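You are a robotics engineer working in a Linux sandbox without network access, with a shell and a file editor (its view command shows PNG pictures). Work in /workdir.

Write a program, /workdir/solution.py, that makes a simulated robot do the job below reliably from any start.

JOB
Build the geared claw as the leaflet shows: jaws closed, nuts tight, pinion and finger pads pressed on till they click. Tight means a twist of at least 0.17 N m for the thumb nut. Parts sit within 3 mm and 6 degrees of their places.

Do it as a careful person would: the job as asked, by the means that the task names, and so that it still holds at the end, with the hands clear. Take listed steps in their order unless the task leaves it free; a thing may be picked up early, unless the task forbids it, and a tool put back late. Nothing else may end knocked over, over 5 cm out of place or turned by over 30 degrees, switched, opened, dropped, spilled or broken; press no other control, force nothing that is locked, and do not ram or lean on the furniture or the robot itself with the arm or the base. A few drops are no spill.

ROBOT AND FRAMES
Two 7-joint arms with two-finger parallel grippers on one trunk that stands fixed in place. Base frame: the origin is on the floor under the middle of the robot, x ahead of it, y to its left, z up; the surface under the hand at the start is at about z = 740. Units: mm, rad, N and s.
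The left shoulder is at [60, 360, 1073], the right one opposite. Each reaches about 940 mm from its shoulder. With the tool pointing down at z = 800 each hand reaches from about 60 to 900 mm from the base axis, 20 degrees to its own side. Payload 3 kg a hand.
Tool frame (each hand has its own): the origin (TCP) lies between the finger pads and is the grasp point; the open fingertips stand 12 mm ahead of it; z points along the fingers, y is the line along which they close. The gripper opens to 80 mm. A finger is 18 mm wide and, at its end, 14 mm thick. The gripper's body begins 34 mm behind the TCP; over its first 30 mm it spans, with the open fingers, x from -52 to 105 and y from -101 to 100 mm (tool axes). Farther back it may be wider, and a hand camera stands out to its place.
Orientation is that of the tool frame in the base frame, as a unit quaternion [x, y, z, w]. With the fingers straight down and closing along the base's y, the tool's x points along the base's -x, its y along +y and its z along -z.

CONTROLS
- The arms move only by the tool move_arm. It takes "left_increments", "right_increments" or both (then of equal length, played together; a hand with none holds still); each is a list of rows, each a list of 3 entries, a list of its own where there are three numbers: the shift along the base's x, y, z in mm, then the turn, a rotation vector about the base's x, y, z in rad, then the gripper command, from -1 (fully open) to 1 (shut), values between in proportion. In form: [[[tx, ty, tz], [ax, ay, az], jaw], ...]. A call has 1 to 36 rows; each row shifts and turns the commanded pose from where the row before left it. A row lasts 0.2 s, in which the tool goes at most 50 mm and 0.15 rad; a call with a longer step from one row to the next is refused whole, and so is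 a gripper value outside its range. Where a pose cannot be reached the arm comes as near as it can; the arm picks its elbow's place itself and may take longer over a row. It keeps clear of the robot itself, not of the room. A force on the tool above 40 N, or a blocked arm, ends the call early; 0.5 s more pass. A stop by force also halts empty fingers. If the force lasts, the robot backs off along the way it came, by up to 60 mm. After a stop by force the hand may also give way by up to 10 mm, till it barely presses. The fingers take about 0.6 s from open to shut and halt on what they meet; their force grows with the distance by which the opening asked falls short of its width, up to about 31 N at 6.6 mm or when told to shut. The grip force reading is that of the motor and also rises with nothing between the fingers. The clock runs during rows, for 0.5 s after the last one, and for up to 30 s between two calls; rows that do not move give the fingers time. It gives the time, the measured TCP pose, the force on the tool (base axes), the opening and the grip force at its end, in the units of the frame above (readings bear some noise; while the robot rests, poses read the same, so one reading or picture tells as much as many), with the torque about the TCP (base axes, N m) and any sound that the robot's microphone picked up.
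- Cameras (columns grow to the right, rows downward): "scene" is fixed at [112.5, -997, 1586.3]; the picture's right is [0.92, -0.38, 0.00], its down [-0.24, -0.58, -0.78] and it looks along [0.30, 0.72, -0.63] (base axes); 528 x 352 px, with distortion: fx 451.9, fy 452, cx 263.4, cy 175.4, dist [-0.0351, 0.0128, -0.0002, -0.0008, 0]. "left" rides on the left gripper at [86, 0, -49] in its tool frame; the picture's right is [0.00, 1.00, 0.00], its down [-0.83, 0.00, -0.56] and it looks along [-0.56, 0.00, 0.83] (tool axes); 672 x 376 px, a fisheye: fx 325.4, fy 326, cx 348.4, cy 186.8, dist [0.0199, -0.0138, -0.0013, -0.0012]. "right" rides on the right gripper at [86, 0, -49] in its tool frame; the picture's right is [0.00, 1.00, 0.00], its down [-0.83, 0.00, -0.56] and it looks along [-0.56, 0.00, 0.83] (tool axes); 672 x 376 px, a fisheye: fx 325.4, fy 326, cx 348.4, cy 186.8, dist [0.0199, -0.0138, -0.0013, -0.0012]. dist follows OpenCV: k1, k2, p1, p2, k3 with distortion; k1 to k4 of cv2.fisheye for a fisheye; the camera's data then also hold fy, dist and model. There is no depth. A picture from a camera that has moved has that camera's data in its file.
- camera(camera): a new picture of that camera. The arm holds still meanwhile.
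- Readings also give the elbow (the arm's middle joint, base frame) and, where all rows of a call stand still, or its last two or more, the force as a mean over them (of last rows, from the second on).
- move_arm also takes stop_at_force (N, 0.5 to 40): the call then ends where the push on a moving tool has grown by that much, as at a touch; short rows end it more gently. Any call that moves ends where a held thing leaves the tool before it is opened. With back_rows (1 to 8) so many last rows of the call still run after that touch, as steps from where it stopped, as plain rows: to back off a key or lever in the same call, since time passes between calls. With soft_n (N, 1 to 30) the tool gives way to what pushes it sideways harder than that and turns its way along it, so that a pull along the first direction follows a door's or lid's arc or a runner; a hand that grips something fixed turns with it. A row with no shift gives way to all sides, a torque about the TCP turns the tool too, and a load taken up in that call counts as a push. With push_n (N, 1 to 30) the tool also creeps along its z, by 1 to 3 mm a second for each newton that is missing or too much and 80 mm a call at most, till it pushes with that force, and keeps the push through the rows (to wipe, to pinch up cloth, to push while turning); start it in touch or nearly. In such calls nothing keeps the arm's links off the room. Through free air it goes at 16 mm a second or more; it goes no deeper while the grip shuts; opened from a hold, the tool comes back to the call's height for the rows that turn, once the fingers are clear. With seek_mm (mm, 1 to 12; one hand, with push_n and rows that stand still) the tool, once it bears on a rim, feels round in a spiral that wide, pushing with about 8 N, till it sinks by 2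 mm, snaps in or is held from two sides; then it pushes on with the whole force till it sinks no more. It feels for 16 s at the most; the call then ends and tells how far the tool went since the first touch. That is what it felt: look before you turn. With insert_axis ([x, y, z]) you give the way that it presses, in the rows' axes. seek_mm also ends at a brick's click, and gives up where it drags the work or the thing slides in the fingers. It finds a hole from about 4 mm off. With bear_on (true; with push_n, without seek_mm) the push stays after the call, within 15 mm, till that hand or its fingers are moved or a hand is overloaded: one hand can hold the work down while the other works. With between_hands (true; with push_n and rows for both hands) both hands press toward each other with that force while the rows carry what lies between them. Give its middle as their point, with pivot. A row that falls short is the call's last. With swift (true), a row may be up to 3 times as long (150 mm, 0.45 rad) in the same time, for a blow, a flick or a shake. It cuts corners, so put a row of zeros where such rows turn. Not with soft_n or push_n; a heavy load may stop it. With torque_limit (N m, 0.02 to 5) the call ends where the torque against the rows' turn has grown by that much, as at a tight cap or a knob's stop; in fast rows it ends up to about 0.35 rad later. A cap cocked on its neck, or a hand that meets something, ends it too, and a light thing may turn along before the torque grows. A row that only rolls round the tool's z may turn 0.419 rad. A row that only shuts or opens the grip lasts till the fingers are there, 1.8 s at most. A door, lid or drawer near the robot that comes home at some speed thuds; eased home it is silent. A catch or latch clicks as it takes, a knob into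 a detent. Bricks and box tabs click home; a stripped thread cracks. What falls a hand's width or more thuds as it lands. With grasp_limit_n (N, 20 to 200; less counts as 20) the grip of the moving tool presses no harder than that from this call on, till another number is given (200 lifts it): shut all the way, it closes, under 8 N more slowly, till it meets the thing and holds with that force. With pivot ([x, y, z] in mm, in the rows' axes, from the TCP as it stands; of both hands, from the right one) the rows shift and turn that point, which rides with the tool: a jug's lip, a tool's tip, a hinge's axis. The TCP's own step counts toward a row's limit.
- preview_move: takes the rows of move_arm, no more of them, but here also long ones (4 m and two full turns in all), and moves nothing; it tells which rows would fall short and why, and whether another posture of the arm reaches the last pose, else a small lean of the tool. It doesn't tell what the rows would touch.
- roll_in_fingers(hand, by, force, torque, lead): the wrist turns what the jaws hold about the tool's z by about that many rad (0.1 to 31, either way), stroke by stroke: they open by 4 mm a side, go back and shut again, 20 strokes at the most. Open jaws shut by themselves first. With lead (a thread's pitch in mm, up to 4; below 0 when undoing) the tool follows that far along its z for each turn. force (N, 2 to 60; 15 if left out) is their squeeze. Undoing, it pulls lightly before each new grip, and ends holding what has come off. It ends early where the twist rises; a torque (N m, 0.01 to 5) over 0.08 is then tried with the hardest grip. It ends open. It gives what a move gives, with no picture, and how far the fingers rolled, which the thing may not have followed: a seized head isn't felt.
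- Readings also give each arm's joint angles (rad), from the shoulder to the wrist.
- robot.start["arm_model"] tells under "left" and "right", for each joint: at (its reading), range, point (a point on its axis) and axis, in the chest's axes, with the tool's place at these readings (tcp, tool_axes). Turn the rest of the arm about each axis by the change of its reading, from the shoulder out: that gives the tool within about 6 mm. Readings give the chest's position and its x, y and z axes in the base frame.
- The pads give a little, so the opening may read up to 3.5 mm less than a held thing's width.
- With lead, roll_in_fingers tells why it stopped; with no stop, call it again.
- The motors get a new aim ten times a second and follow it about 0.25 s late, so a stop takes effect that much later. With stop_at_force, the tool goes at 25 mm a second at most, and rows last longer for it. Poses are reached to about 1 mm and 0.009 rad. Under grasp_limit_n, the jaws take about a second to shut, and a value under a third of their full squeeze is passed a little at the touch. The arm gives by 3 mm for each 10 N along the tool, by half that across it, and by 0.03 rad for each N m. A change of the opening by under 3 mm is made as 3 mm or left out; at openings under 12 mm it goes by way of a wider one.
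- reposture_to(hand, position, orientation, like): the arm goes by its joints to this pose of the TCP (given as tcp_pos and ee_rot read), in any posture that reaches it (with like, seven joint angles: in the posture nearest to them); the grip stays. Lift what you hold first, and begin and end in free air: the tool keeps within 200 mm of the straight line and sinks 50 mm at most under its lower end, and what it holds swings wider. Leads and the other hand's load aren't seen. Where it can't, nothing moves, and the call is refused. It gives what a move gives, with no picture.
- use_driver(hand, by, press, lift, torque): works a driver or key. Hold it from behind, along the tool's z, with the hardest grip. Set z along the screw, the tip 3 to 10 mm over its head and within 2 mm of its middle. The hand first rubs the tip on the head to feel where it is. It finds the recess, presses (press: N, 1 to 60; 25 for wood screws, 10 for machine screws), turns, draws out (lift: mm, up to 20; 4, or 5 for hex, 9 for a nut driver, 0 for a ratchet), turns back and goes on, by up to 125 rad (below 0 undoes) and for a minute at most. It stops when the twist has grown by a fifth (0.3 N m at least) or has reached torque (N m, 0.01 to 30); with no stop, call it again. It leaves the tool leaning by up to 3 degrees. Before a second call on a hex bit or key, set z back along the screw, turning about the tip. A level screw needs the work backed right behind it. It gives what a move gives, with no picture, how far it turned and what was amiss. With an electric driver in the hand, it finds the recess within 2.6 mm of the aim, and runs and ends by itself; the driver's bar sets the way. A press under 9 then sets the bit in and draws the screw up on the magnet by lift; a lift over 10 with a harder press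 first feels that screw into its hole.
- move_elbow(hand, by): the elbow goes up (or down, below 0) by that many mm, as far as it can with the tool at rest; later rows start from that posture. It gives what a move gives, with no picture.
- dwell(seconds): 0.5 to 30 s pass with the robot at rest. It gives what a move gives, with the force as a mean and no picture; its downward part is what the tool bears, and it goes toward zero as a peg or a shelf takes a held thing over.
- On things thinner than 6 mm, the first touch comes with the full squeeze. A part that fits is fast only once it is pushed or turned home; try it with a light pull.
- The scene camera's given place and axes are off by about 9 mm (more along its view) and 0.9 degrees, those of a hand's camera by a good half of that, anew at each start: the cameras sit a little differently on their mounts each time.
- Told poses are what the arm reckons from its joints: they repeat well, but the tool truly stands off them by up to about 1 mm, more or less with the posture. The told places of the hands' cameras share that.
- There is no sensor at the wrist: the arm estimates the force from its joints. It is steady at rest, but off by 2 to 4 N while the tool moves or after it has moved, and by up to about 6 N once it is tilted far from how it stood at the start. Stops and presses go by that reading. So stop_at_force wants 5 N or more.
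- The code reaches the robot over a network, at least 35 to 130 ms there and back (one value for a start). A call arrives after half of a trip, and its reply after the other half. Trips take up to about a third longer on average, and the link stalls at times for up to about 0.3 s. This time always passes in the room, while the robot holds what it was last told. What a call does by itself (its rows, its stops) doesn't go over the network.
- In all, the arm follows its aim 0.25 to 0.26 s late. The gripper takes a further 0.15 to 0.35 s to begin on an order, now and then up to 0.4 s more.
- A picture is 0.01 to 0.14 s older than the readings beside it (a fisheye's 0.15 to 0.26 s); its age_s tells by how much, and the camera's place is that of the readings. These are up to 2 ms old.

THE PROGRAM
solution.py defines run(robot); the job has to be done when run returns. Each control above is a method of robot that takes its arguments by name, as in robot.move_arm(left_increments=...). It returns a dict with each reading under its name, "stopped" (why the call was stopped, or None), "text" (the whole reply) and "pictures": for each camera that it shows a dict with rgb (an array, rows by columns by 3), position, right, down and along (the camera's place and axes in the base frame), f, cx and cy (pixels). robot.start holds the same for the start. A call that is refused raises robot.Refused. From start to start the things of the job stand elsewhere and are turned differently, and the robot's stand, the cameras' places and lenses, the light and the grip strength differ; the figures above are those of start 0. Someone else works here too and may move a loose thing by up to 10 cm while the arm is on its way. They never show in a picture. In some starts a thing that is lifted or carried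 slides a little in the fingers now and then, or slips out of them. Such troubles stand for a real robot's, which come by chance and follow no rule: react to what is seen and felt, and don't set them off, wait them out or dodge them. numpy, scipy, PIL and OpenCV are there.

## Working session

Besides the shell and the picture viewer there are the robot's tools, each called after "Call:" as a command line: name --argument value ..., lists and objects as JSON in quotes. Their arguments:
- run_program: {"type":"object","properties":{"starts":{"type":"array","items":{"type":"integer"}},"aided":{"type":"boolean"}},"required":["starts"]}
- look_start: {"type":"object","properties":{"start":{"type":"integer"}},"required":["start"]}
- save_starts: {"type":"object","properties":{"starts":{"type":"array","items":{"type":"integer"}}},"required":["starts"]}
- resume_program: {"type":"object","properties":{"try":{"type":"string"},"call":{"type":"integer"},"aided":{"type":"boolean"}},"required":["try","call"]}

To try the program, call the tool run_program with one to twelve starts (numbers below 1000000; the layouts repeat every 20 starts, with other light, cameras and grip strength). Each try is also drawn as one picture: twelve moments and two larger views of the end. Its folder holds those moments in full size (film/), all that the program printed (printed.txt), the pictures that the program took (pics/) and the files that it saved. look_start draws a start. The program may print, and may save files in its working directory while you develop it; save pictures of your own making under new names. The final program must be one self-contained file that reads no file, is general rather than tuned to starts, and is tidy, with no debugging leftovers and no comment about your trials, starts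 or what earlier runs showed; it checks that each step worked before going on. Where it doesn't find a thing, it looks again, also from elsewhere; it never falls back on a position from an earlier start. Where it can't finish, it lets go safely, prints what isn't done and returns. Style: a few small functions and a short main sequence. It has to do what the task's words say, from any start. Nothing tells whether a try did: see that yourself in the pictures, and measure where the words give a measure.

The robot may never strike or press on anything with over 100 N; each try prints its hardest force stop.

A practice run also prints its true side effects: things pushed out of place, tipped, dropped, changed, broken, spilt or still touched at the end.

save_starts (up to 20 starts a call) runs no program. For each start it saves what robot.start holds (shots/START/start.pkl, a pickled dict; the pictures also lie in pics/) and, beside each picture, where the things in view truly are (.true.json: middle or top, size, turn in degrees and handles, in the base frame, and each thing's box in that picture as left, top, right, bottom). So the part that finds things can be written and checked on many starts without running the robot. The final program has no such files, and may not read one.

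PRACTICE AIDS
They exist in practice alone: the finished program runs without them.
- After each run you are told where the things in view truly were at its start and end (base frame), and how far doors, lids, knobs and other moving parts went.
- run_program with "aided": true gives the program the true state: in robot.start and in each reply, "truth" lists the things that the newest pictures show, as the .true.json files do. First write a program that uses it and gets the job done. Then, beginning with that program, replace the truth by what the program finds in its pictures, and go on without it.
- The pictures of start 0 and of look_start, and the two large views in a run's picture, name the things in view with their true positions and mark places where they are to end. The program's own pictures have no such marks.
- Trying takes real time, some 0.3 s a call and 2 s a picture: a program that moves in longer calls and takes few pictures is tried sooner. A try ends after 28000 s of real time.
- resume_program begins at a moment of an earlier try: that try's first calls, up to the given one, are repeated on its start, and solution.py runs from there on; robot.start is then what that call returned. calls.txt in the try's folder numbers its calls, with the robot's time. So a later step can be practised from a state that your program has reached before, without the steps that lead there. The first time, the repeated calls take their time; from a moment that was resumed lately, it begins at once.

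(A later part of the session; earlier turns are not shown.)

Call:
run_program --starts '[22,23,24,28,29,30,31,32,34,38,39,25]' --aided true

```text
start 22: the program ran to its end; ended at 134 s after 84 calls; force stops 0; side effects: none; picture: runs/009_start22/film.png
truly, at the start (base frame, mm): micro servo middle [495.0, 149.0, 770.0], turned -101.0 degrees; bridge plate middle [355.0, -190.0, 765.0], turned -90.0 degrees; red jaw middle [496.0, 220.0, 771.0], turned -90.0 degrees; nylon spacer middle [403.0, 276.0, 759.0], turned 69.0 degrees; green jaw middle [496.0, -160.0, 771.0], turned -90.0 degrees; nylon spacer middle [524.0, 272.0, 759.0], turned 3.0 degrees; white pinion middle [325.0, -70.0, 764.0], turned -21.0 degrees; thumb nut middle [609.0, -144.0, 751.0], turned -179.0 degrees; finger pad middle [460.0, 145.0, 761.0], turned 90.0 degrees; thumb nut middle [441.0, -232.0, 760.0], turned -175.0 degrees; finger pad middle [390.0, 145.0, 761.0], turned 90.0 degrees; claw base middle [470.0, 30.0, 786.0], turned -90.0 degrees; geared claw leaflet middle [769.0, -26.0, 873.0], turned -101.0 degrees; claw project board middle [440.0, 30.0, 751.0], turned -90.0 degrees; purple t-shirt middle [918.0, -300.0, 1085.0], its own corners (two of the hem, then the upper outer ends) [[969.0, -311.0, 1052.0], [963.0, -274.0, 1051.0], [891.0, -241.0, 1051.0], [924.0, -412.0, 1057.0]], the middle of its top edge [869.0, -313.0, 1051.0], 17% lying open; orange t-shirt middle [912.0, 451.0, 1085.0], its own corners (two of the hem, then the upper outer ends) [[885.0, 493.0, 1051.0], [922.0, 454.0, 1051.0], [888.0, 342.0, 1051.0], [878.0, 420.0, 1051.0]], the middle of its top edge [897.0, 429.0, 1120.0], 16% lying open
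truly, at the end (base frame, mm): micro servo middle [495.0, 149.0, 770.0], turned -101.0 degrees; bridge plate middle [355.0, -190.0, 765.0], turned -90.0 degrees; red jaw middle [496.0, 220.0, 771.0], turned -90.0 degrees; nylon spacer middle [403.0, 276.0, 759.0], turned 69.0 degrees; green jaw middle [496.0, -160.0, 771.0], turned -90.0 degrees; nylon spacer middle [524.0, 272.0, 759.0], turned 3.0 degrees; white pinion middle [325.0, -70.0, 764.0], turned -21.0 degrees; thumb nut middle [609.0, -144.0, 751.0], turned -179.0 degrees; finger pad middle [460.0, 145.0, 761.0], turned 90.0 degrees; thumb nut middle [441.0, -232.0, 760.0], turned -175.0 degrees; finger pad middle [390.0, 145.0, 761.0], turned 90.0 degrees

start 23: the program ran to its end; ended at 136 s after 84 calls; force stops 0; side effects: none; picture: runs/009_start23/film.png
truly, at the start (base frame, mm): micro servo middle [781.0, 12.0, 770.0], turned 90.0 degrees; bridge plate middle [555.0, -240.0, 765.0], turned -90.0 degrees; red jaw middle [696.0, 170.0, 771.0], turned -90.0 degrees; nylon spacer middle [457.0, -9.0, 745.0], turned 39.0 degrees; green jaw middle [696.0, -210.0, 771.0], turned -90.0 degrees; nylon spacer middle [554.0, 320.0, 745.0], turned 172.0 degrees; white pinion middle [740.0, -130.0, 764.0], turned -90.0 degrees; thumb nut middle [466.0, -146.0, 752.0], turned -94.0 degrees; finger pad middle [660.0, 95.0, 761.0], turned 90.0 degrees; thumb nut middle [470.0, -207.0, 750.0], turned -96.0 degrees; finger pad middle [696.0, 101.0, 761.0], turned -167.0 degrees; claw base middle [670.0, -20.0, 786.0], turned -90.0 degrees; claw project board middle [640.0, -20.0, 751.0], turned -90.0 degrees
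truly, at the end (base frame, mm): micro servo middle [781.0, 12.0, 770.0], turned 90.0 degrees; bridge plate middle [555.0, -240.0, 765.0], turned -90.0 degrees; red jaw middle [696.0, 170.0, 771.0], turned -90.0 degrees; nylon spacer middle [457.0, -9.0, 745.0], turned 39.0 degrees; green jaw middle [696.0, -210.0, 771.0], turned -90.0 degrees; nylon spacer middle [554.0, 320.0, 745.0], turned 172.0 degrees; white pinion middle [740.0, -130.0, 764.0], turned -90.0 degrees; thumb nut middle [466.0, -146.0, 752.0], turned -94.0 degrees; finger pad middle [660.0, 95.0, 761.0], turned 90.0 degrees; thumb nut middle [470.0, -207.0, 750.0], turned -96.0 degrees; finger pad middle [696.0, 101.0, 761.0], turned -167.0 degrees

start 24: the program ran to its end; ended at 133 s after 84 calls; force stops 0; side effects: none; picture: runs/009_start24/film.png
truly, at the start (base frame, mm): micro servo middle [584.0, -42.0, 770.0], turned 92.0 degrees; bridge plate middle [355.0, -240.0, 765.0], turned -90.0 degrees; red jaw middle [496.0, 170.0, 771.0], turned -90.0 degrees; nylon spacer middle [598.0, 168.0, 759.0], turned -162.0 degrees; green jaw middle [496.0, -210.0, 771.0], turned -90.0 degrees; nylon spacer middle [390.0, 173.0, 759.0], turned -134.0 degrees; white pinion middle [334.0, 13.0, 764.0], turned -147.0 degrees; thumb nut middle [397.0, -192.0, 760.0], turned 3.0 degrees; finger pad middle [507.0, 81.0, 761.0], turned -49.0 degrees; thumb nut middle [246.0, 166.0, 746.0], turned 131.0 degrees; finger pad middle [402.0, 120.0, 761.0], turned 29.0 degrees; claw base middle [470.0, -20.0, 786.0], turned -90.0 degrees; geared claw leaflet middle [767.0, -52.0, 873.0], turned -96.0 degrees; orange t-shirt middle [912.0, 401.0, 1085.0], its own corners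 (two of the hem, then the upper outer ends) [[885.0, 443.0, 1051.0], [922.0, 404.0, 1051.0], [888.0, 292.0, 1051.0], [878.0, 370.0, 1051.0]], the middle of its top edge [897.0, 379.0, 1120.0], 16% lying open; claw project board middle [440.0, -20.0, 751.0], turned -90.0 degrees; purple t-shirt middle [918.0, -350.0, 1085.0], its own corners (two of the hem, then the upper outer ends) [[969.0, -361.0, 1052.0], [963.0, -324.0, 1051.0], [891.0, -291.0, 1051.0], [924.0, -462.0, 1057.0]], the middle of its top edge [869.0, -363.0, 1051.0], 17% lying open
truly, at the end (base frame, mm): micro servo middle [584.0, -42.0, 770.0], turned 92.0 degrees; bridge plate middle [355.0, -240.0, 765.0], turned -90.0 degrees; red jaw middle [496.0, 170.0, 771.0], turned -90.0 degrees; nylon spacer middle [598.0, 168.0, 759.0], turned -162.0 degrees; green jaw middle [496.0, -210.0, 771.0], turned -90.0 degrees; nylon spacer middle [390.0, 173.0, 759.0], turned -134.0 degrees; white pinion middle [334.0, 13.0, 764.0], turned -147.0 degrees; thumb nut middle [397.0, -192.0, 760.0], turned 3.0 degrees; finger pad middle [507.0, 81.0, 761.0], turned -49.0 degrees; thumb nut middle [246.0, 166.0, 746.0], turned 131.0 degrees; finger pad middle [402.0, 120.0, 761.0], turned 29.0 degrees

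start 28: the program ran to its end; ended at 128 s after 84 calls; force stops 0; side effects: none; picture: runs/009_start28/film.png
truly, at the start (base frame, mm): micro servo middle [479.0, 133.0, 770.0], turned -138.0 degrees; bridge plate middle [405.0, -190.0, 765.0], turned -90.0 degrees; red jaw middle [546.0, 220.0, 771.0], turned -90.0 degrees; nylon spacer middle [680.0, 168.0, 745.0], turned -163.0 degrees; green jaw middle [546.0, -160.0, 771.0], turned -90.0 degrees; nylon spacer middle [552.0, 288.0, 759.0], turned 176.0 degrees; white pinion middle [590.0, -80.0, 764.0], turned -90.0 degrees; thumb nut middle [644.0, 55.0, 760.0], turned 129.0 degrees; finger pad middle [625.0, -24.0, 761.0], turned -26.0 degrees; thumb nut middle [321.0, 2.0, 750.0], turned -67.0 degrees; finger pad middle [453.0, 179.0, 761.0], turned 96.0 degrees; purple t-shirt middle [968.0, -300.0, 1085.0], its own corners (two of the hem, then the upper outer ends) [[1019.0, -311.0, 1052.0], [1013.0, -274.0, 1051.0], [941.0, -241.0, 1051.0], [974.0, -412.0, 1057.0]], the middle of its top edge [919.0, -313.0, 1051.0], 17% lying open; geared claw leaflet middle [823.0, -22.0, 873.0], turned -100.0 degrees; orange t-shirt middle [962.0, 451.0, 1085.0], its own corners (two of the hem, then the upper outer ends) [[935.0, 493.0, 1051.0], [972.0, 454.0, 1051.0], [938.0, 342.0, 1051.0], [928.0, 420.0, 1051.0]], the middle of its top edge [947.0, 429.0, 1120.0], 16% lying open; claw base middle [520.0, 30.0, 786.0], turned -90.0 degrees; claw project board middle [490.0, 30.0, 751.0], turned -90.0 degrees
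truly, at the end (base frame, mm): micro servo middle [479.0, 133.0, 770.0], turned -138.0 degrees; bridge plate middle [405.0, -190.0, 765.0], turned -90.0 degrees; red jaw middle [546.0, 220.0, 771.0], turned -90.0 degrees; nylon spacer middle [680.0, 168.0, 745.0], turned -163.0 degrees; green jaw middle [546.0, -160.0, 771.0], turned -90.0 degrees; nylon spacer middle [552.0, 288.0, 759.0], turned 176.0 degrees; white pinion middle [590.0, -80.0, 764.0], turned -90.0 degrees; thumb nut middle [644.0, 55.0, 760.0], turned 129.0 degrees; finger pad middle [625.0, -24.0, 761.0], turned -26.0 degrees; thumb nut middle [321.0, 2.0, 750.0], turned -67.0 degrees; finger pad middle [453.0, 179.0, 761.0], turned 96.0 degrees

start 29: the program ran to its end; ended at 141 s after 84 calls; force stops 0; side effects: none; picture: runs/009_start29/film.png
truly, at the start (base frame, mm): micro servo middle [551.0, 128.0, 770.0], turned 159.0 degrees; bridge plate middle [355.0, -190.0, 765.0], turned -90.0 degrees; red jaw middle [496.0, 220.0, 771.0], turned -90.0 degrees; nylon spacer middle [261.0, 138.0, 745.0], turned -46.0 degrees; green jaw middle [496.0, -160.0, 771.0], turned -90.0 degrees; nylon spacer middle [305.0, 105.0, 759.0], turned -86.0 degrees; white pinion middle [325.0, -6.0, 764.0], turned 158.0 degrees; thumb nut middle [345.0, -94.0, 760.0], turned 49.0 degrees; finger pad middle [408.0, 174.0, 761.0], turned -129.0 degrees; thumb nut middle [614.0, 132.0, 752.0], turned 87.0 degrees; finger pad middle [492.0, 129.0, 761.0], turned 59.0 degrees; claw base middle [470.0, 30.0, 786.0], turned -90.0 degrees; geared claw leaflet middle [739.0, 30.0, 873.0], turned -90.0 degrees; claw project board middle [440.0, 30.0, 751.0], turned -90.0 degrees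; orange t-shirt middle [912.0, 451.0, 1085.0], its own corners (two of the hem, then the upper outer ends) [[885.0, 493.0, 1051.0], [922.0, 454.0, 1051.0], [888.0, 342.0, 1051.0], [878.0, 420.0, 1051.0]], the middle of its top edge [897.0, 429.0, 1120.0], 16% lying open; purple t-shirt middle [918.0, -300.0, 1085.0], its own corners (two of the hem, then the upper outer ends) [[969.0, -311.0, 1052.0], [963.0, -274.0, 1051.0], [891.0, -241.0, 1051.0], [924.0, -411.0, 1057.0]], the middle of its top edge [870.0, -313.0, 1051.0], 17% lying open
truly, at the end (base frame, mm): micro servo middle [551.0, 128.0, 770.0], turned 159.0 degrees; bridge plate middle [355.0, -190.0, 765.0], turned -90.0 degrees; red jaw middle [496.0, 220.0, 771.0], turned -90.0 degrees; nylon spacer middle [261.0, 138.0, 745.0], turned -46.0 degrees; green jaw middle [496.0, -160.0, 771.0], turned -90.0 degrees; nylon spacer middle [305.0, 105.0, 759.0], turned -86.0 degrees; white pinion middle [325.0, -6.0, 764.0], turned 158.0 degrees; thumb nut middle [345.0, -94.0, 760.0], turned 49.0 degrees; finger pad middle [408.0, 174.0, 761.0], turned -129.0 degrees; thumb nut middle [614.0, 132.0, 752.0], turned 87.0 degrees; finger pad middle [492.0, 129.0, 761.0], turned 59.0 degrees

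start 30: the program ran to its end; ended at 129 s after 84 calls; force stops 0; side effects: none; picture: runs/009_start30/film.png
truly, at the start (base frame, mm): micro servo middle [617.0, 65.0, 770.0], turned -143.0 degrees; bridge plate middle [405.0, -290.0, 765.0], turned -90.0 degrees; red jaw middle [546.0, 120.0, 771.0], turned -90.0 degrees; nylon spacer middle [343.0, 16.0, 759.0], turned 14.0 degrees; green jaw middle [546.0, -260.0, 771.0], turned -90.0 degrees; nylon spacer middle [346.0, 57.0, 759.0], turned 67.0 degrees; white pinion middle [376.0, -109.0, 764.0], turned 89.0 degrees; thumb nut middle [316.0, -334.0, 746.0], turned 44.0 degrees; finger pad middle [633.0, -103.0, 761.0], turned 77.0 degrees; thumb nut middle [678.0, -162.0, 746.0], turned -162.0 degrees; finger pad middle [440.0, 45.0, 761.0], turned 90.0 degrees; claw base middle [520.0, -70.0, 786.0], turned -90.0 degrees; claw project board middle [490.0, -70.0, 751.0], turned -90.0 degrees; geared claw leaflet middle [789.0, -101.0, 873.0], turned -87.0 degrees; orange t-shirt middle [962.0, 351.0, 1085.0], its own corners (two of the hem, then the upper outer ends) [[935.0, 393.0, 1051.0], [972.0, 354.0, 1051.0], [938.0, 242.0, 1051.0], [928.0, 320.0, 1051.0]], the middle of its top edge [947.0, 329.0, 1120.0], 16% lying open; purple t-shirt middle [968.0, -400.0, 1085.0], its own corners (two of the hem, then the upper outer ends) [[1019.0, -411.0, 1052.0], [1013.0, -374.0, 1051.0], [941.0, -341.0, 1051.0], [974.0, -512.0, 1057.0]], the middle of its top edge [919.0, -413.0, 1051.0], 17% lying open
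truly, at the end (base frame, mm): micro servo middle [617.0, 65.0, 770.0], turned -143.0 degrees; bridge plate middle [405.0, -290.0, 765.0], turned -90.0 degrees; red jaw middle [546.0, 120.0, 771.0], turned -90.0 degrees; nylon spacer middle [343.0, 16.0, 759.0], turned 14.0 degrees; green jaw middle [546.0, -260.0, 771.0], turned -90.0 degrees; nylon spacer middle [346.0, 57.0, 759.0], turned 67.0 degrees; white pinion middle [376.0, -109.0, 764.0], turned 89.0 degrees; thumb nut middle [316.0, -334.0, 746.0], turned 44.0 degrees; finger pad middle [633.0, -103.0, 761.0], turned 77.0 degrees; thumb nut middle [678.0, -162.0, 746.0], turned -162.0 degrees; finger pad middle [440.0, 45.0, 761.0], turned 90.0 degrees
SHORT right [ 306.64313103 -334.          853.73758396] 7.105427357601002e-15 0 [ 320.  -329.5  861.5] None [-0.85  -1.112  1.459  3.033  1.41   1.126 -0.737]

start 31: the program ran to its end; ended at 134 s after 84 calls; force stops 0; side effects: none; picture: runs/009_start31/film.png
truly, at the start (base frame, mm): micro servo middle [670.0, 17.0, 770.0], turned 175.0 degrees; bridge plate middle [455.0, -290.0, 765.0], turned -90.0 degrees; red jaw middle [596.0, 120.0, 771.0], turned -90.0 degrees; nylon spacer middle [716.0, 147.0, 750.0], turned -85.0 degrees; green jaw middle [596.0, -260.0, 771.0], turned -90.0 degrees; nylon spacer middle [507.0, 214.0, 759.0], turned -145.0 degrees; white pinion middle [640.0, -180.0, 764.0], turned -90.0 degrees; thumb nut middle [498.0, -249.0, 760.0], turned 46.0 degrees; finger pad middle [681.0, -104.0, 761.0], turned 139.0 degrees; thumb nut middle [417.0, -88.0, 760.0], turned -152.0 degrees; finger pad middle [520.0, 49.0, 761.0], turned -156.0 degrees; claw base middle [570.0, -70.0, 786.0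], turned -90.0 degrees; claw project board middle [540.0, -70.0, 751.0], turned -90.0 degrees
truly, at the end (base frame, mm): micro servo middle [670.0, 17.0, 770.0], turned 175.0 degrees; bridge plate middle [455.0, -290.0, 765.0], turned -90.0 degrees; red jaw middle [596.0, 120.0, 771.0], turned -90.0 degrees; nylon spacer middle [716.0, 147.0, 750.0], turned -85.0 degrees; green jaw middle [596.0, -260.0, 771.0], turned -90.0 degrees; nylon spacer middle [507.0, 214.0, 759.0], turned -145.0 degrees; white pinion middle [640.0, -180.0, 764.0], turned -90.0 degrees; thumb nut middle [498.0, -249.0, 760.0], turned 46.0 degrees; finger pad middle [681.0, -104.0, 761.0], turned 139.0 degrees; thumb nut middle [417.0, -88.0, 760.0], turned -152.0 degrees; finger pad middle [520.0, 49.0, 761.0], turned -156.0 degrees

start 32: the program crashed; ended at 87 s after 55 calls; force stops 0; side effects: none; picture: runs/009_start32/film.png
truly, at the start (base frame, mm): micro servo middle [562.0, 46.0, 770.0], turned 58.0 degrees; bridge plate middle [405.0, -290.0, 765.0], turned -90.0 degrees; red jaw middle [546.0, 120.0, 771.0], turned -90.0 degrees; nylon spacer middle [458.0, 168.0, 759.0], turned 65.0 degrees; green jaw middle [546.0, -260.0, 771.0], turned -90.0 degrees; nylon spacer middle [538.0, 231.0, 759.0], turned 171.0 degrees; white pinion middle [378.0, -94.0, 764.0], turned 101.0 degrees; thumb nut middle [317.0, -292.0, 752.0], turned -89.0 degrees; finger pad middle [510.0, 45.0, 761.0], turned 90.0 degrees; thumb nut middle [594.0, -323.0, 760.0], turned -85.0 degrees; finger pad middle [619.0, 65.0, 761.0], turned -101.0 degrees; geared claw leaflet middle [801.0, -124.0, 873.0], turned -96.0 degrees; claw base middle [520.0, -70.0,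 786.0], turned -90.0 degrees; purple t-shirt middle [968.0, -400.0, 1085.0], its own corners (two of the hem, then the upper outer ends) [[1019.0, -411.0, 1052.0], [1013.0, -374.0, 1051.0], [941.0, -341.0, 1051.0], [974.0, -511.0, 1057.0]], the middle of its top edge [920.0, -413.0, 1051.0], 17% lying open; claw project board middle [490.0, -70.0, 751.0], turned -90.0 degrees
truly, at the end (base frame, mm): micro servo middle [562.0, 46.0, 770.0], turned 58.0 degrees; bridge plate middle [405.0, -290.0, 765.0], turned -90.0 degrees; red jaw middle [546.0, 120.0, 771.0], turned -90.0 degrees; nylon spacer middle [458.0, 168.0, 759.0], turned 65.0 degrees; green jaw middle [546.0, -260.0, 771.0], turned -90.0 degrees; nylon spacer middle [538.0, 231.0, 759.0], turned 171.0 degrees; white pinion middle [378.0, -94.0, 764.0], turned 101.0 degrees; thumb nut middle [317.0, -292.0, 752.0], turned -89.0 degrees; finger pad middle [510.0, 45.0, 761.0], turned 90.0 degrees; thumb nut middle [594.0, -323.0, 760.0], turned -85.0 degrees; finger pad middle [619.0, 65.0, 761.0], turned -101.0 degrees; claw base middle [520.0, -70.0, 786.0], turned -90.0 degrees; claw project board middle [490.0, -70.0, 751.0], turned -90.0 degrees; geared claw leaflet middle [801.0, -124.0, 873.0], turned -96.0 degrees
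SHORT left [415.99141135 -10.         988.87363817] -1.4210854715202004e-14 20 [471.5 -56.5 917.1] None [-0.244  1.161  1.48   1.963 -1.525  1.677 -0.735]
Traceback (most recent call last):
  File "solution.py", line 67, in run
    h.move(h.eye([B[0]+dx,B[1]+s*dy,754],320,0,tilt),0,tilt,rest=2); upd(h.shot('survey')['truth'])
    ~~~~~~^^^^^^^^^^^^^^^^^^^^^^^^^^^^^^^^^^^^^^^^^^^^^^^^^^^^^^^^^
  File "solution.py", line 41, in move
    self.reply = self.robot.move_arm(**{f"{self.side}_increments": rows[k:k + 36]}, **options)
                 ~~~~~~~~~~~~~~~~~~~^^^^^^^^^^^^^^^^^^^^^^^^^^^^^^^^^^^^^^^^^^^^^^^^^^^^^^^^^^
Refused: row 1 steps farther than a row can; nothing moved

start 34: the program crashed; ended at 93 s after 63 calls; force stops 0; side effects: none; picture: runs/009_start34/film.png
truly, at the start (base frame, mm): micro servo middle [401.0, 125.0, 770.0], turned -170.0 degrees; bridge plate middle [355.0, -240.0, 765.0], turned -90.0 degrees; red jaw middle [496.0, 170.0, 771.0], turned -90.0 degrees; nylon spacer middle [405.0, 181.0, 759.0], turned -142.0 degrees; green jaw middle [496.0, -210.0, 771.0], turned -90.0 degrees; nylon spacer middle [292.0, 298.0, 752.0], turned 149.0 degrees; white pinion middle [511.0, -115.0, 764.0], turned -98.0 degrees; thumb nut middle [629.0, -170.0, 746.0], turned 112.0 degrees; finger pad middle [396.0, 92.0, 761.0], turned -135.0 degrees; thumb nut middle [313.0, -86.0, 760.0], turned -79.0 degrees; finger pad middle [504.0, 74.0, 761.0], turned 125.0 degrees; geared claw leaflet middle [765.0, -75.0, 873.0], turned -94.0 degrees; claw base middle [470.0, -20.0, 786.0], turned -90.0 degrees; claw project board middle [440.0, -20.0, 751.0], turned -90.0 degrees; purple t-shirt middle [918.0, -350.0, 1085.0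], its own corners (two of the hem, then the upper outer ends) [[969.0, -361.0, 1052.0], [963.0, -324.0, 1051.0], [891.0, -291.0, 1051.0], [924.0, -462.0, 1057.0]], the middle of its top edge [869.0, -363.0, 1051.0], 17% lying open
truly, at the end (base frame, mm): micro servo middle [401.0, 125.0, 770.0], turned -170.0 degrees; bridge plate middle [355.0, -240.0, 765.0], turned -90.0 degrees; red jaw middle [496.0, 170.0, 771.0], turned -90.0 degrees; nylon spacer middle [405.0, 181.0, 759.0], turned -142.0 degrees; green jaw middle [496.0, -210.0, 771.0], turned -90.0 degrees; nylon spacer middle [292.0, 298.0, 752.0], turned 149.0 degrees; white pinion middle [511.0, -115.0, 764.0], turned -98.0 degrees; thumb nut middle [629.0, -170.0, 746.0], turned 112.0 degrees; finger pad middle [396.0, 92.0, 761.0], turned -135.0 degrees; thumb nut middle [313.0, -86.0, 760.0], turned -79.0 degrees; finger pad middle [504.0, 74.0, 761.0], turned 125.0 degrees; claw project board middle [440.0, -20.0, 751.0], turned -90.0 degrees; claw base middle [470.0, -20.0, 786.0], turned -90.0 degrees
SHORT left [282.64313103 298.         853.73758396] 1.4210854715202004e-14 0 [307.  279.  870.2] None [-0.665 -1.621  1.566  3.033  1.573  1.62  -0.555]
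SHORT left [292.         307.35686897 853.73758396] -90.0 0 [306.9 282.1 868.6] None [-0.674 -1.604  1.567  3.033  1.567  1.604 -0.768]
Traceback (most recent call last):
  File "solution.py", line 74, in run
    h.move(h.eye(c,170,yaw*s,tilt),yaw*s,tilt,rest=2); h.shot(t['name'])['target']=t
    ~~~~~~^^^^^^^^^^^^^^^^^^^^^^^^^^^^^^^^^^^^^^^^^^^
  File "solution.py", line 41, in move
    self.reply = self.robot.move_arm(**{f"{self.side}_increments": rows[k:k + 36]}, **options)
                 ~~~~~~~~~~~~~~~~~~~^^^^^^^^^^^^^^^^^^^^^^^^^^^^^^^^^^^^^^^^^^^^^^^^^^^^^^^^^^
Refused: row 1 steps farther than a row can; nothing moved

start 38: the program ran to its end; ended at 131 s after 84 calls; force stops 0; side effects: none; picture: runs/009_start38/film.png
truly, at the start (base frame, mm): micro servo middle [536.0, 155.0, 770.0], turned -156.0 degrees; bridge plate middle [405.0, -190.0, 765.0], turned -90.0 degrees; red jaw middle [546.0, 220.0, 771.0], turned -90.0 degrees; nylon spacer middle [624.0, 275.0, 759.0], turned 126.0 degrees; green jaw middle [546.0, -160.0, 771.0], turned -90.0 degrees; nylon spacer middle [402.0, 150.0, 759.0], turned 154.0 degrees; white pinion middle [590.0, -80.0, 764.0], turned -90.0 degrees; thumb nut middle [321.0, 162.0, 751.0], turned 64.0 degrees; finger pad middle [488.0, 141.0, 761.0], turned 165.0 degrees; thumb nut middle [339.0, -234.0, 760.0], turned -20.0 degrees; finger pad middle [631.0, 96.0, 761.0], turned -3.0 degrees; purple t-shirt middle [968.0, -300.0, 1085.0], its own corners (two of the hem, then the upper outer ends) [[1019.0, -311.0, 1052.0], [1013.0, -274.0, 1051.0], [941.0, -241.0, 1051.0], [974.0, -411.0, 1057.0]], the middle of its top edge [920.0, -313.0, 1051.0], 17% lying open; claw base middle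 [520.0, 30.0, 786.0], turned -90.0 degrees; claw project board middle [490.0, 30.0, 751.0], turned -90.0 degrees; geared claw leaflet middle [828.0, 44.0, 873.0], turned -78.0 degrees
truly, at the end (base frame, mm): micro servo middle [536.0, 155.0, 770.0], turned -156.0 degrees; bridge plate middle [405.0, -190.0, 765.0], turned -90.0 degrees; red jaw middle [546.0, 220.0, 771.0], turned -90.0 degrees; nylon spacer middle [624.0, 275.0, 759.0], turned 126.0 degrees; green jaw middle [546.0, -160.0, 771.0], turned -90.0 degrees; nylon spacer middle [402.0, 150.0, 759.0], turned 154.0 degrees; white pinion middle [590.0, -80.0, 764.0], turned -90.0 degrees; thumb nut middle [321.0, 162.0, 751.0], turned 64.0 degrees; finger pad middle [488.0, 141.0, 761.0], turned 165.0 degrees; thumb nut middle [339.0, -234.0, 760.0], turned -20.0 degrees; finger pad middle [631.0, 96.0, 761.0], turned -3.0 degrees

start 39: the program ran to its end; ended at 135 s after 84 calls; force stops 0; side effects: none; picture: runs/009_start39/film.png
truly, at the start (base frame, mm): micro servo middle [509.0, 79.0, 770.0], turned -153.0 degrees; bridge plate middle [355.0, -240.0, 765.0], turned -90.0 degrees; red jaw middle [496.0, 170.0, 771.0], turned -90.0 degrees; nylon spacer middle [265.0, 192.0, 745.0], turned 1.0 degrees; green jaw middle [496.0, -210.0, 771.0], turned -90.0 degrees; nylon spacer middle [334.0, 240.0, 759.0], turned -12.0 degrees; white pinion middle [497.0, -111.0, 764.0], turned -89.0 degrees; thumb nut middle [266.0, 38.0, 752.0], turned -104.0 degrees; finger pad middle [582.0, 110.0, 761.0], turned -63.0 degrees; thumb nut middle [289.0, -109.0, 760.0], turned 129.0 degrees; finger pad middle [450.0, 115.0, 761.0], turned 131.0 degrees; purple t-shirt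 middle [918.0, -350.0, 1085.0], its own corners (two of the hem, then the upper outer ends) [[969.0, -361.0, 1052.0], [963.0, -324.0, 1051.0], [891.0, -291.0, 1051.0], [924.0, -461.0, 1057.0]], the middle of its top edge [870.0, -363.0, 1051.0], 17% lying open; geared claw leaflet middle [755.0, -64.0, 873.0], turned -80.0 degrees; claw base middle [470.0, -20.0, 786.0], turned -90.0 degrees; claw project board middle [440.0, -20.0, 751.0], turned -90.0 degrees; orange t-shirt middle [912.0, 401.0, 1085.0], its own corners (two of the hem, then the upper outer ends) [[885.0, 443.0, 1051.0], [922.0, 404.0, 1051.0], [888.0, 292.0, 1051.0], [878.0, 370.0, 1051.0]], the middle of its top edge [897.0, 379.0, 1120.0], 16% lying open
truly, at the end (base frame, mm): micro servo middle [509.0, 79.0, 770.0], turned -153.0 degrees; bridge plate middle [355.0, -240.0, 765.0], turned -90.0 degrees; red jaw middle [496.0, 170.0, 771.0], turned -90.0 degrees; nylon spacer middle [265.0, 192.0, 745.0], turned 1.0 degrees; green jaw middle [496.0, -210.0, 771.0], turned -90.0 degrees; nylon spacer middle [334.0, 240.0, 759.0], turned -12.0 degrees; white pinion middle [497.0, -111.0, 764.0], turned -89.0 degrees; thumb nut middle [266.0, 38.0, 752.0], turned -104.0 degrees; finger pad middle [582.0, 110.0, 761.0], turned -63.0 degrees; thumb nut middle [289.0, -109.0, 760.0], turned 129.0 degrees; finger pad middle [450.0, 115.0, 761.0], turned 131.0 degrees

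start 25: the program ran to its end; ended at 132 s after 84 calls; force stops 0; side effects: none; picture: runs/009_start25/film.png
truly, at the start (base frame, mm): micro servo middle [740.0, 90.0, 770.0], turned -90.0 degrees; bridge plate middle [555.0, -240.0, 765.0], turned -90.0 degrees; red jaw middle [696.0, 170.0, 771.0], turned -90.0 degrees; nylon spacer middle [457.0, 19.0, 745.0], turned -56.0 degrees; green jaw middle [696.0, -210.0, 771.0], turned -90.0 degrees; nylon spacer middle [457.0, -46.0, 745.0], turned -96.0 degrees; white pinion middle [699.0, -121.0, 764.0], turned 128.0 degrees; thumb nut middle [482.0, -107.0, 760.0], turned -48.0 degrees; finger pad middle [777.0, -6.0, 761.0], turned 80.0 degrees; thumb nut middle [502.0, -163.0, 760.0], turned 69.0 degrees; finger pad middle [703.0, 95.0, 761.0], turned 71.0 degrees; claw base middle [670.0, -20.0, 786.0], turned -90.0 degrees; claw project board middle [640.0, -20.0, 751.0], turned -90.0 degrees
truly, at the end (base frame, mm): micro servo middle [740.0, 90.0, 770.0], turned -90.0 degrees; bridge plate middle [555.0, -240.0, 765.0], turned -90.0 degrees; red jaw middle [696.0, 170.0, 771.0], turned -90.0 degrees; nylon spacer middle [457.0, 19.0, 745.0], turned -56.0 degrees; green jaw middle [696.0, -210.0, 771.0], turned -90.0 degrees; nylon spacer middle [457.0, -46.0, 745.0], turned -96.0 degrees; white pinion middle [699.0, -121.0, 764.0], turned 128.0 degrees; thumb nut middle [482.0, -107.0, 760.0], turned -48.0 degrees; finger pad middle [777.0, -6.0, 761.0], turned 80.0 degrees; thumb nut middle [502.0, -163.0, 760.0], turned 69.0 degrees; finger pad middle [703.0, 95.0, 761.0], turned 71.0 degrees
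```

```bash
cd /workdir; ls; ls dev runs; cat dev/mot.py; cat dev/util.py; cat dev/d1.py
```

```text
dev
pics
runs
shots
solution.py
start0
v
dev:
ba0.py
cal0L.npy
cal0R.npy
d1.py
e1.py
e2.py
e3.py
e4.py
e5.py
e6.py
lib0.py
m1.py
m2.py
m3.py
mot.py
util.py

runs:
002_start3
003_start9
004_start0
005_start0
006_start0
007_start0
008_start1
008_start3
008_start6
009_start22
009_start23
009_start24
009_start25
009_start28
009_start29
009_start30
009_start31
009_start32
009_start34
009_start38
009_start39
import numpy as np, cv2, pickle
from scipy.spatial.transform import Rotation
TABLE, BOARD, PLATE = 740.0, 754.0, 778.0
MOUNT = np.array([86.0, 0.0, -49.0])
LENS = Rotation.from_rotvec([0, -0.5955, 0]).as_matrix() @ np.array([[0., -1, 0], [1, 0, 0], [0, 0, 1]])
def turn(axis, degrees):
    return Rotation.from_euler(axis, degrees, degrees=True).as_matrix()
def attitude(yaw, tilt=0.0):
    return turn("z", yaw) @ turn("y", tilt + 180)
def wrap(a, period=360.0):
    return (a + period / 2) % period - period / 2
class Hand:
    def __init__(self, robot, side):
        self.robot, self.side, self.reply = robot, side, robot.start
        self.sign = 1 if side == "left" else -1
        self.shoulder = np.array([60.0, 360.0 * self.sign, 1073.0])
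        self.yaw = self.tilt = 0.0; self.opening = 80.0
    def read(self, name): return np.array(self.reply[f"{self.side}_{name}"], float)
    @property
    def pos(self): return self.read("tcp_pos")
    def easy_yaw(self, pos):
        d = np.asarray(pos) - self.shoulder
        return np.degrees(np.arctan2(d[1], d[0])) - 45 * self.sign
    def reach(self, pos, yaw, tilt):
        z = attitude(yaw, tilt)[:, 2]; v = pos - 207 * z - self.shoulder; a = v @ z
        return np.hypot(a, np.linalg.norm(v - a * z) - 88)
    def move(self, pos=None, yaw=None, tilt=None, opening=None, step=48, rest=0, **options):
        pos = self.pos if pos is None else np.asarray(pos, float)
        tilt = self.tilt if tilt is None else tilt
        easy = self.easy_yaw(pos)
        yaw = self.yaw if yaw is None else easy + wrap(yaw - easy)
        self.opening = opening if opening is not None else self.opening
        n = int(max(np.linalg.norm(pos - self.pos) / step, np.hypot(yaw - self.yaw, tilt - self.tilt) / 7.8)) + 1
        last = Rotation.from_quat(self.read("ee_rot")).as_matrix(); rows = []
        for k in np.arange(1, n + 1) / n:
            axes = attitude(self.yaw + k * (yaw - self.yaw), self.tilt + k * (tilt - self.tilt))
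            rows.append([((pos - self.pos) / n).tolist(), Rotation.from_matrix(axes @ last.T).as_rotvec().tolist(), 1 - self.opening / 40]); last = axes
        rows += [[[0, 0, 0], [0, 0, 0], 1 - self.opening / 40]] * rest
        self.yaw, self.tilt = yaw, tilt
        for k in range(0, len(rows), 36):
            self.reply = self.robot.move_arm(**{f"{self.side}_increments": rows[k:k + 36]}, **options)
        if np.linalg.norm(self.pos-pos)>3 or self.reply['stopped']: print('SHORT',self.side,pos,yaw,tilt,self.pos,self.reply['stopped'],self.read('joint angles'))
    def eye(self,target,dist,yaw,tilt):
        R=attitude(yaw,tilt); return np.array(target,float)-(R@LENS)[:,2]*dist-R@MOUNT
    def shot(self,tag):
        r=self.robot.camera(camera=self.side); pc=dict(r['pictures'][self.side])
        pc.update(tag=tag,tcp=self.pos,side=self.side,truth=r.get('truth'),yaw=self.yaw,tilt=self.tilt,w=float(self.read('grip_width')),q=self.read('joint angles'))
        SHOTS.append(pc); return pc
SHOTS=[]
import numpy as np, cv2, pickle
from scipy.spatial.transform import Rotation as Rot
def load(run): return pickle.load(open(f'/workdir/runs/{run}/shots.pkl','rb'))
def grid(ims,n,path,labels=None):
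    ims=[np.ascontiguousarray(i) for i in ims]
    if labels:
        for i,l in zip(ims,labels): cv2.putText(i,str(l),(4,14),0,0.5,(255,0,255),1)
    while len(ims)%n: ims.append(ims[0]*0)
    cv2.imwrite(path,np.vstack([np.hstack(ims[i:i+n]) for i in range(0,len(ims),n)])[...,::-1])
def cam(pc,cal=np.zeros(6)):
    C=np.array([pc['right'],pc['down'],pc['along']],float).T
    u,_,vt=np.linalg.svd(C); C=u@vt
    return np.array(pc['position'])+C@cal[:3], C@Rot.from_rotvec(cal[3:]/100).as_matrix()
def proj(pc,P,cal=np.zeros(6)):
    p,C=cam(pc,cal); X=(np.asarray(P,float)-p)@C
    r=np.hypot(X[...,0],X[...,1])+1e-9; th=np.arctan2(r,X[...,2]); k=pc['dist']; t2=th*th
    d=th*(1+t2*(k[0]+t2*(k[1]+t2*(k[2]+t2*k[3]))))/r
    return np.stack([pc['f']*d*X[...,0]+pc['cx'],pc['fy']*d*X[...,1]+pc['cy']],-1)
def ray(pc,uv,cal=np.zeros(6)):
    p,C=cam(pc,cal); uv=np.asarray(uv,float)
    x=(uv[...,0]-pc['cx'])/pc['f']; y=(uv[...,1]-pc['cy'])/pc['fy']; d=np.hypot(x,y)+1e-12; th=d.copy(); k=pc['dist']
    for _ in range(8):
        t2=th*th; th=d/(1+t2*(k[0]+t2*(k[1]+t2*(k[2]+t2*k[3]))))
    return p,np.stack([np.sin(th)*x/d,np.sin(th)*y/d,np.cos(th)],-1)@C.T
def ortho(pc,c,half,res,cal=np.zeros(6)):
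    hx,hy=half if hasattr(half,'__len__') else (half,half)
    xs=c[0]+np.arange(hx,-hx-1e-6,-res); ys=c[1]+np.arange(hy,-hy-1e-6,-res)
    P=np.stack(np.broadcast_arrays(xs[:,None],ys[None,:],np.full((1,1),float(c[2]))),-1)
    uv=proj(pc,P,cal).astype(np.float32)
    return cv2.remap(pc['rgb'],uv[...,0],uv[...,1],cv2.INTER_CUBIC)
def ticks(im,half,res,step=10):
    hx,hy=half if hasattr(half,'__len__') else (half,half)
    im=im.copy()
    for x in np.arange(-200,201,step):
        r=int(round((hx-x)/res))
        if 0<=r<im.shape[0]: im[r,::3]=(0,255,255); cv2.putText(im,str(x),(0,r-2),0,0.35,(0,255,255),1)
        c=int(round((hy-x)/res))
        if 0<=c<im.shape[1]: im[::3,c]=(0,255,255); cv2.putText(im,str(x),(c+2,10),0,0.35,(0,255,255),1)
    return im
from scipy.optimize import least_squares
def seg(a,b,n,m=0.1):
    a=np.array(a,float); b=np.array(b,float); t=np.linspace(m,1-m,n)[:,None]
    return np.hstack([a+(b-a)*t,np.tile((b-a)/np.linalg.norm(b-a),(n,1))])
def rect(x0,x1,y0,y1,z,nx,ny,m=0.1):
    return np.vstack([seg((x0,y0,z),(x1,y0,z),nx,m),seg((x1,y0,z),(x1,y1,z),ny,m),seg((x1,y1,z),(x0,y1,z),nx,m),seg((x0,y1,z),(x0,y0,z),ny,m)])
def circ(x,y,z,r,n,a0=0,a1=2*np.pi):
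    a=a0+(np.arange(n)+.5)/n*(a1-a0)
    return np.stack([x+r*np.cos(a),y+r*np.sin(a),z+0*a,-np.sin(a),np.cos(a),0*a],1)
def place(E,x,y,a,z=0):
    R=Rot.from_rotvec([0,0,a]).as_matrix()
    return np.hstack([E[:,:3]@R.T+[x,y,z],E[:,3:]@R.T])
def free(uv):
    u,v=uv[...,0],uv[...,1]
    return (u>30)&(u<650)&(v>5)&(v<370)&((v<262)|((u>258)&(u<460)))
def edges(pc,E,cal,reach,img=None):
    uv=proj(pc,E[:,:3],cal); t=proj(pc,E[:,:3]+0.3*E[:,3:],cal)-uv; t/=np.linalg.norm(t,axis=1)[:,None]+1e-12
    n=np.stack([-t[:,1],t[:,0]],1); s=np.arange(-reach-1,reach+1.01,0.25)
    if img is None: img=pc['rgb'].astype(np.float32)
    prof=0
    for k in (-1,0,1):
        Q=(uv[:,None]+k*t[:,None]+s[None,:,None]*n[:,None]).astype(np.float32)
        prof=prof+cv2.remap(img,Q[...,0],Q[...,1],cv2.INTER_CUBIC)/3
    g=np.linalg.norm(np.atleast_3d(prof[:,6:]-prof[:,:-6]),axis=2); s=s[3:-3]
    i=np.argmax(g*np.exp(-0.5*(s/reach)**2),1)
    for _ in range(4):
        i=np.clip(i,1,len(s)-2); k=np.arange(len(i)); i=i+(g[k,i+1]>g[k,i])-1*((g[k,i-1]>g[k,i])&(g[k,i+1]<=g[k,i]))
    i=np.clip(i,1,len(s)-2); a,b,c=g[k,i-1],g[k,i],g[k,i+1]
    d=s[i]+0.25*np.clip(0.5*(a-c)/np.minimum(a-2*b+c,-1e-6),-1,1)
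    ok=free(uv)&(b>12)&(b>=a)&(b>=c)
    return uv+d[:,None]*n,n,ok
def fitall(V,model,x0,prior,reaches,verbose=True):
    keys=list(x0); x=np.array([x0[k] for k in keys],float); xi=x.copy(); sg=np.array([prior.get(k,5.) for k in keys])
    def un(x):
        d=dict(zip(keys,x)); return d,np.array([d.get(f'c{i}',0) for i in range(6)])
    for reach in reaches:
        d,cal=un(x); M=[edges(v,model(d,v),cal,reach) for v in V]
        def res(x):
            d,cal=un(x)
            return np.concatenate([((proj(v,model(d,v)[:,:3],cal)-q)*n).sum(1)[ok] for v,(q,n,ok) in zip(V,M)]+[0.3*(x-xi)/sg])
        r=least_squares(res,x,loss='soft_l1' if reach>3 else 'cauchy',f_scale=max(0.3,reach/8),max_nfev=15); x=r.x
        if verbose: print(reach,len(r.fun),np.median(abs(r.fun)).round(3))
    d,cal=un(x); return d,cal
def overlay(v,E,cal,z=3,box=None):
    im=cv2.resize(v['rgb'],None,fx=z,fy=z,interpolation=cv2.INTER_CUBIC); uv=proj(v,E[:,:3],cal)
    for u in (uv+.5)*z-.5: cv2.circle(im,(int(u[0]*16),int(u[1]*16)),16,(0,255,255),-1,cv2.LINE_AA,4)
    if box:
        c=(uv.mean(0)+.5)*z; im=cv2.getRectSubPix(im,box,(float(int(c[0])),float(int(c[1]))))
    return im
def run(robot):
    H=[Hand(robot,s) for s in ('left','right')]
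    things={}
    def upd(tr):
        for t in tr or []:
            if 'shirt' in t['name']: continue
            things[(t['name'],tuple(t['centre']))]=t
    upd(robot.start['truth'])
    B=np.array([t for t in things.values() if t['name']=='claw base'][0]['centre']); B[2]=780
    try:
        for h in H: h.move([330,520*h.sign,1090])
        h=H[1]; h.move([480,-60,1090],0,5,rest=2); upd(h.shot('first')['truth'])
        for h in H[::-1]:
            s=h.sign
            for yaw,tilt,d in ((0,0,215),(-45,-15,190),(-90,0,190),(-135,10,190),(-180,28,200)):
                h.move(h.eye(B,d,yaw*s,tilt),yaw*s,tilt,rest=2); upd(h.shot('cal')['truth'])
            for dx,dy,tilt in ((-90,60,20),(-90,240,20),(70,190,0)):
                h.move(h.eye([B[0]+dx,B[1]+s*dy,754],320,0,tilt),0,tilt,rest=2); upd(h.shot('survey')['truth'])
            todo=[t for t in things.values() if not t['name'].startswith(('claw','geared')) and (t['centre'][1]-B[1])*s>0]
            for t in sorted(todo,key=lambda t:t['centre'][0]):
                c=np.array(t['centre']); c[2]=762
                far=c[0]-B[0]>90
                h.move(h.pos+[0,0,max(0,860-h.pos[2])]) if h.pos[2]<840 else None
                for yaw,tilt in (((0,-10),(-40,-10)) if far else ((0,0),(-90,0))):
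                    h.move(h.eye(c,170,yaw*s,tilt),yaw*s,tilt,rest=2); h.shot(t['name'])['target']=t
            h.move(h.pos+[0,0,100]); h.move([330,520*s,1090],0,0)
    finally:
        pickle.dump(SHOTS,open('shots.pkl','wb'))
```

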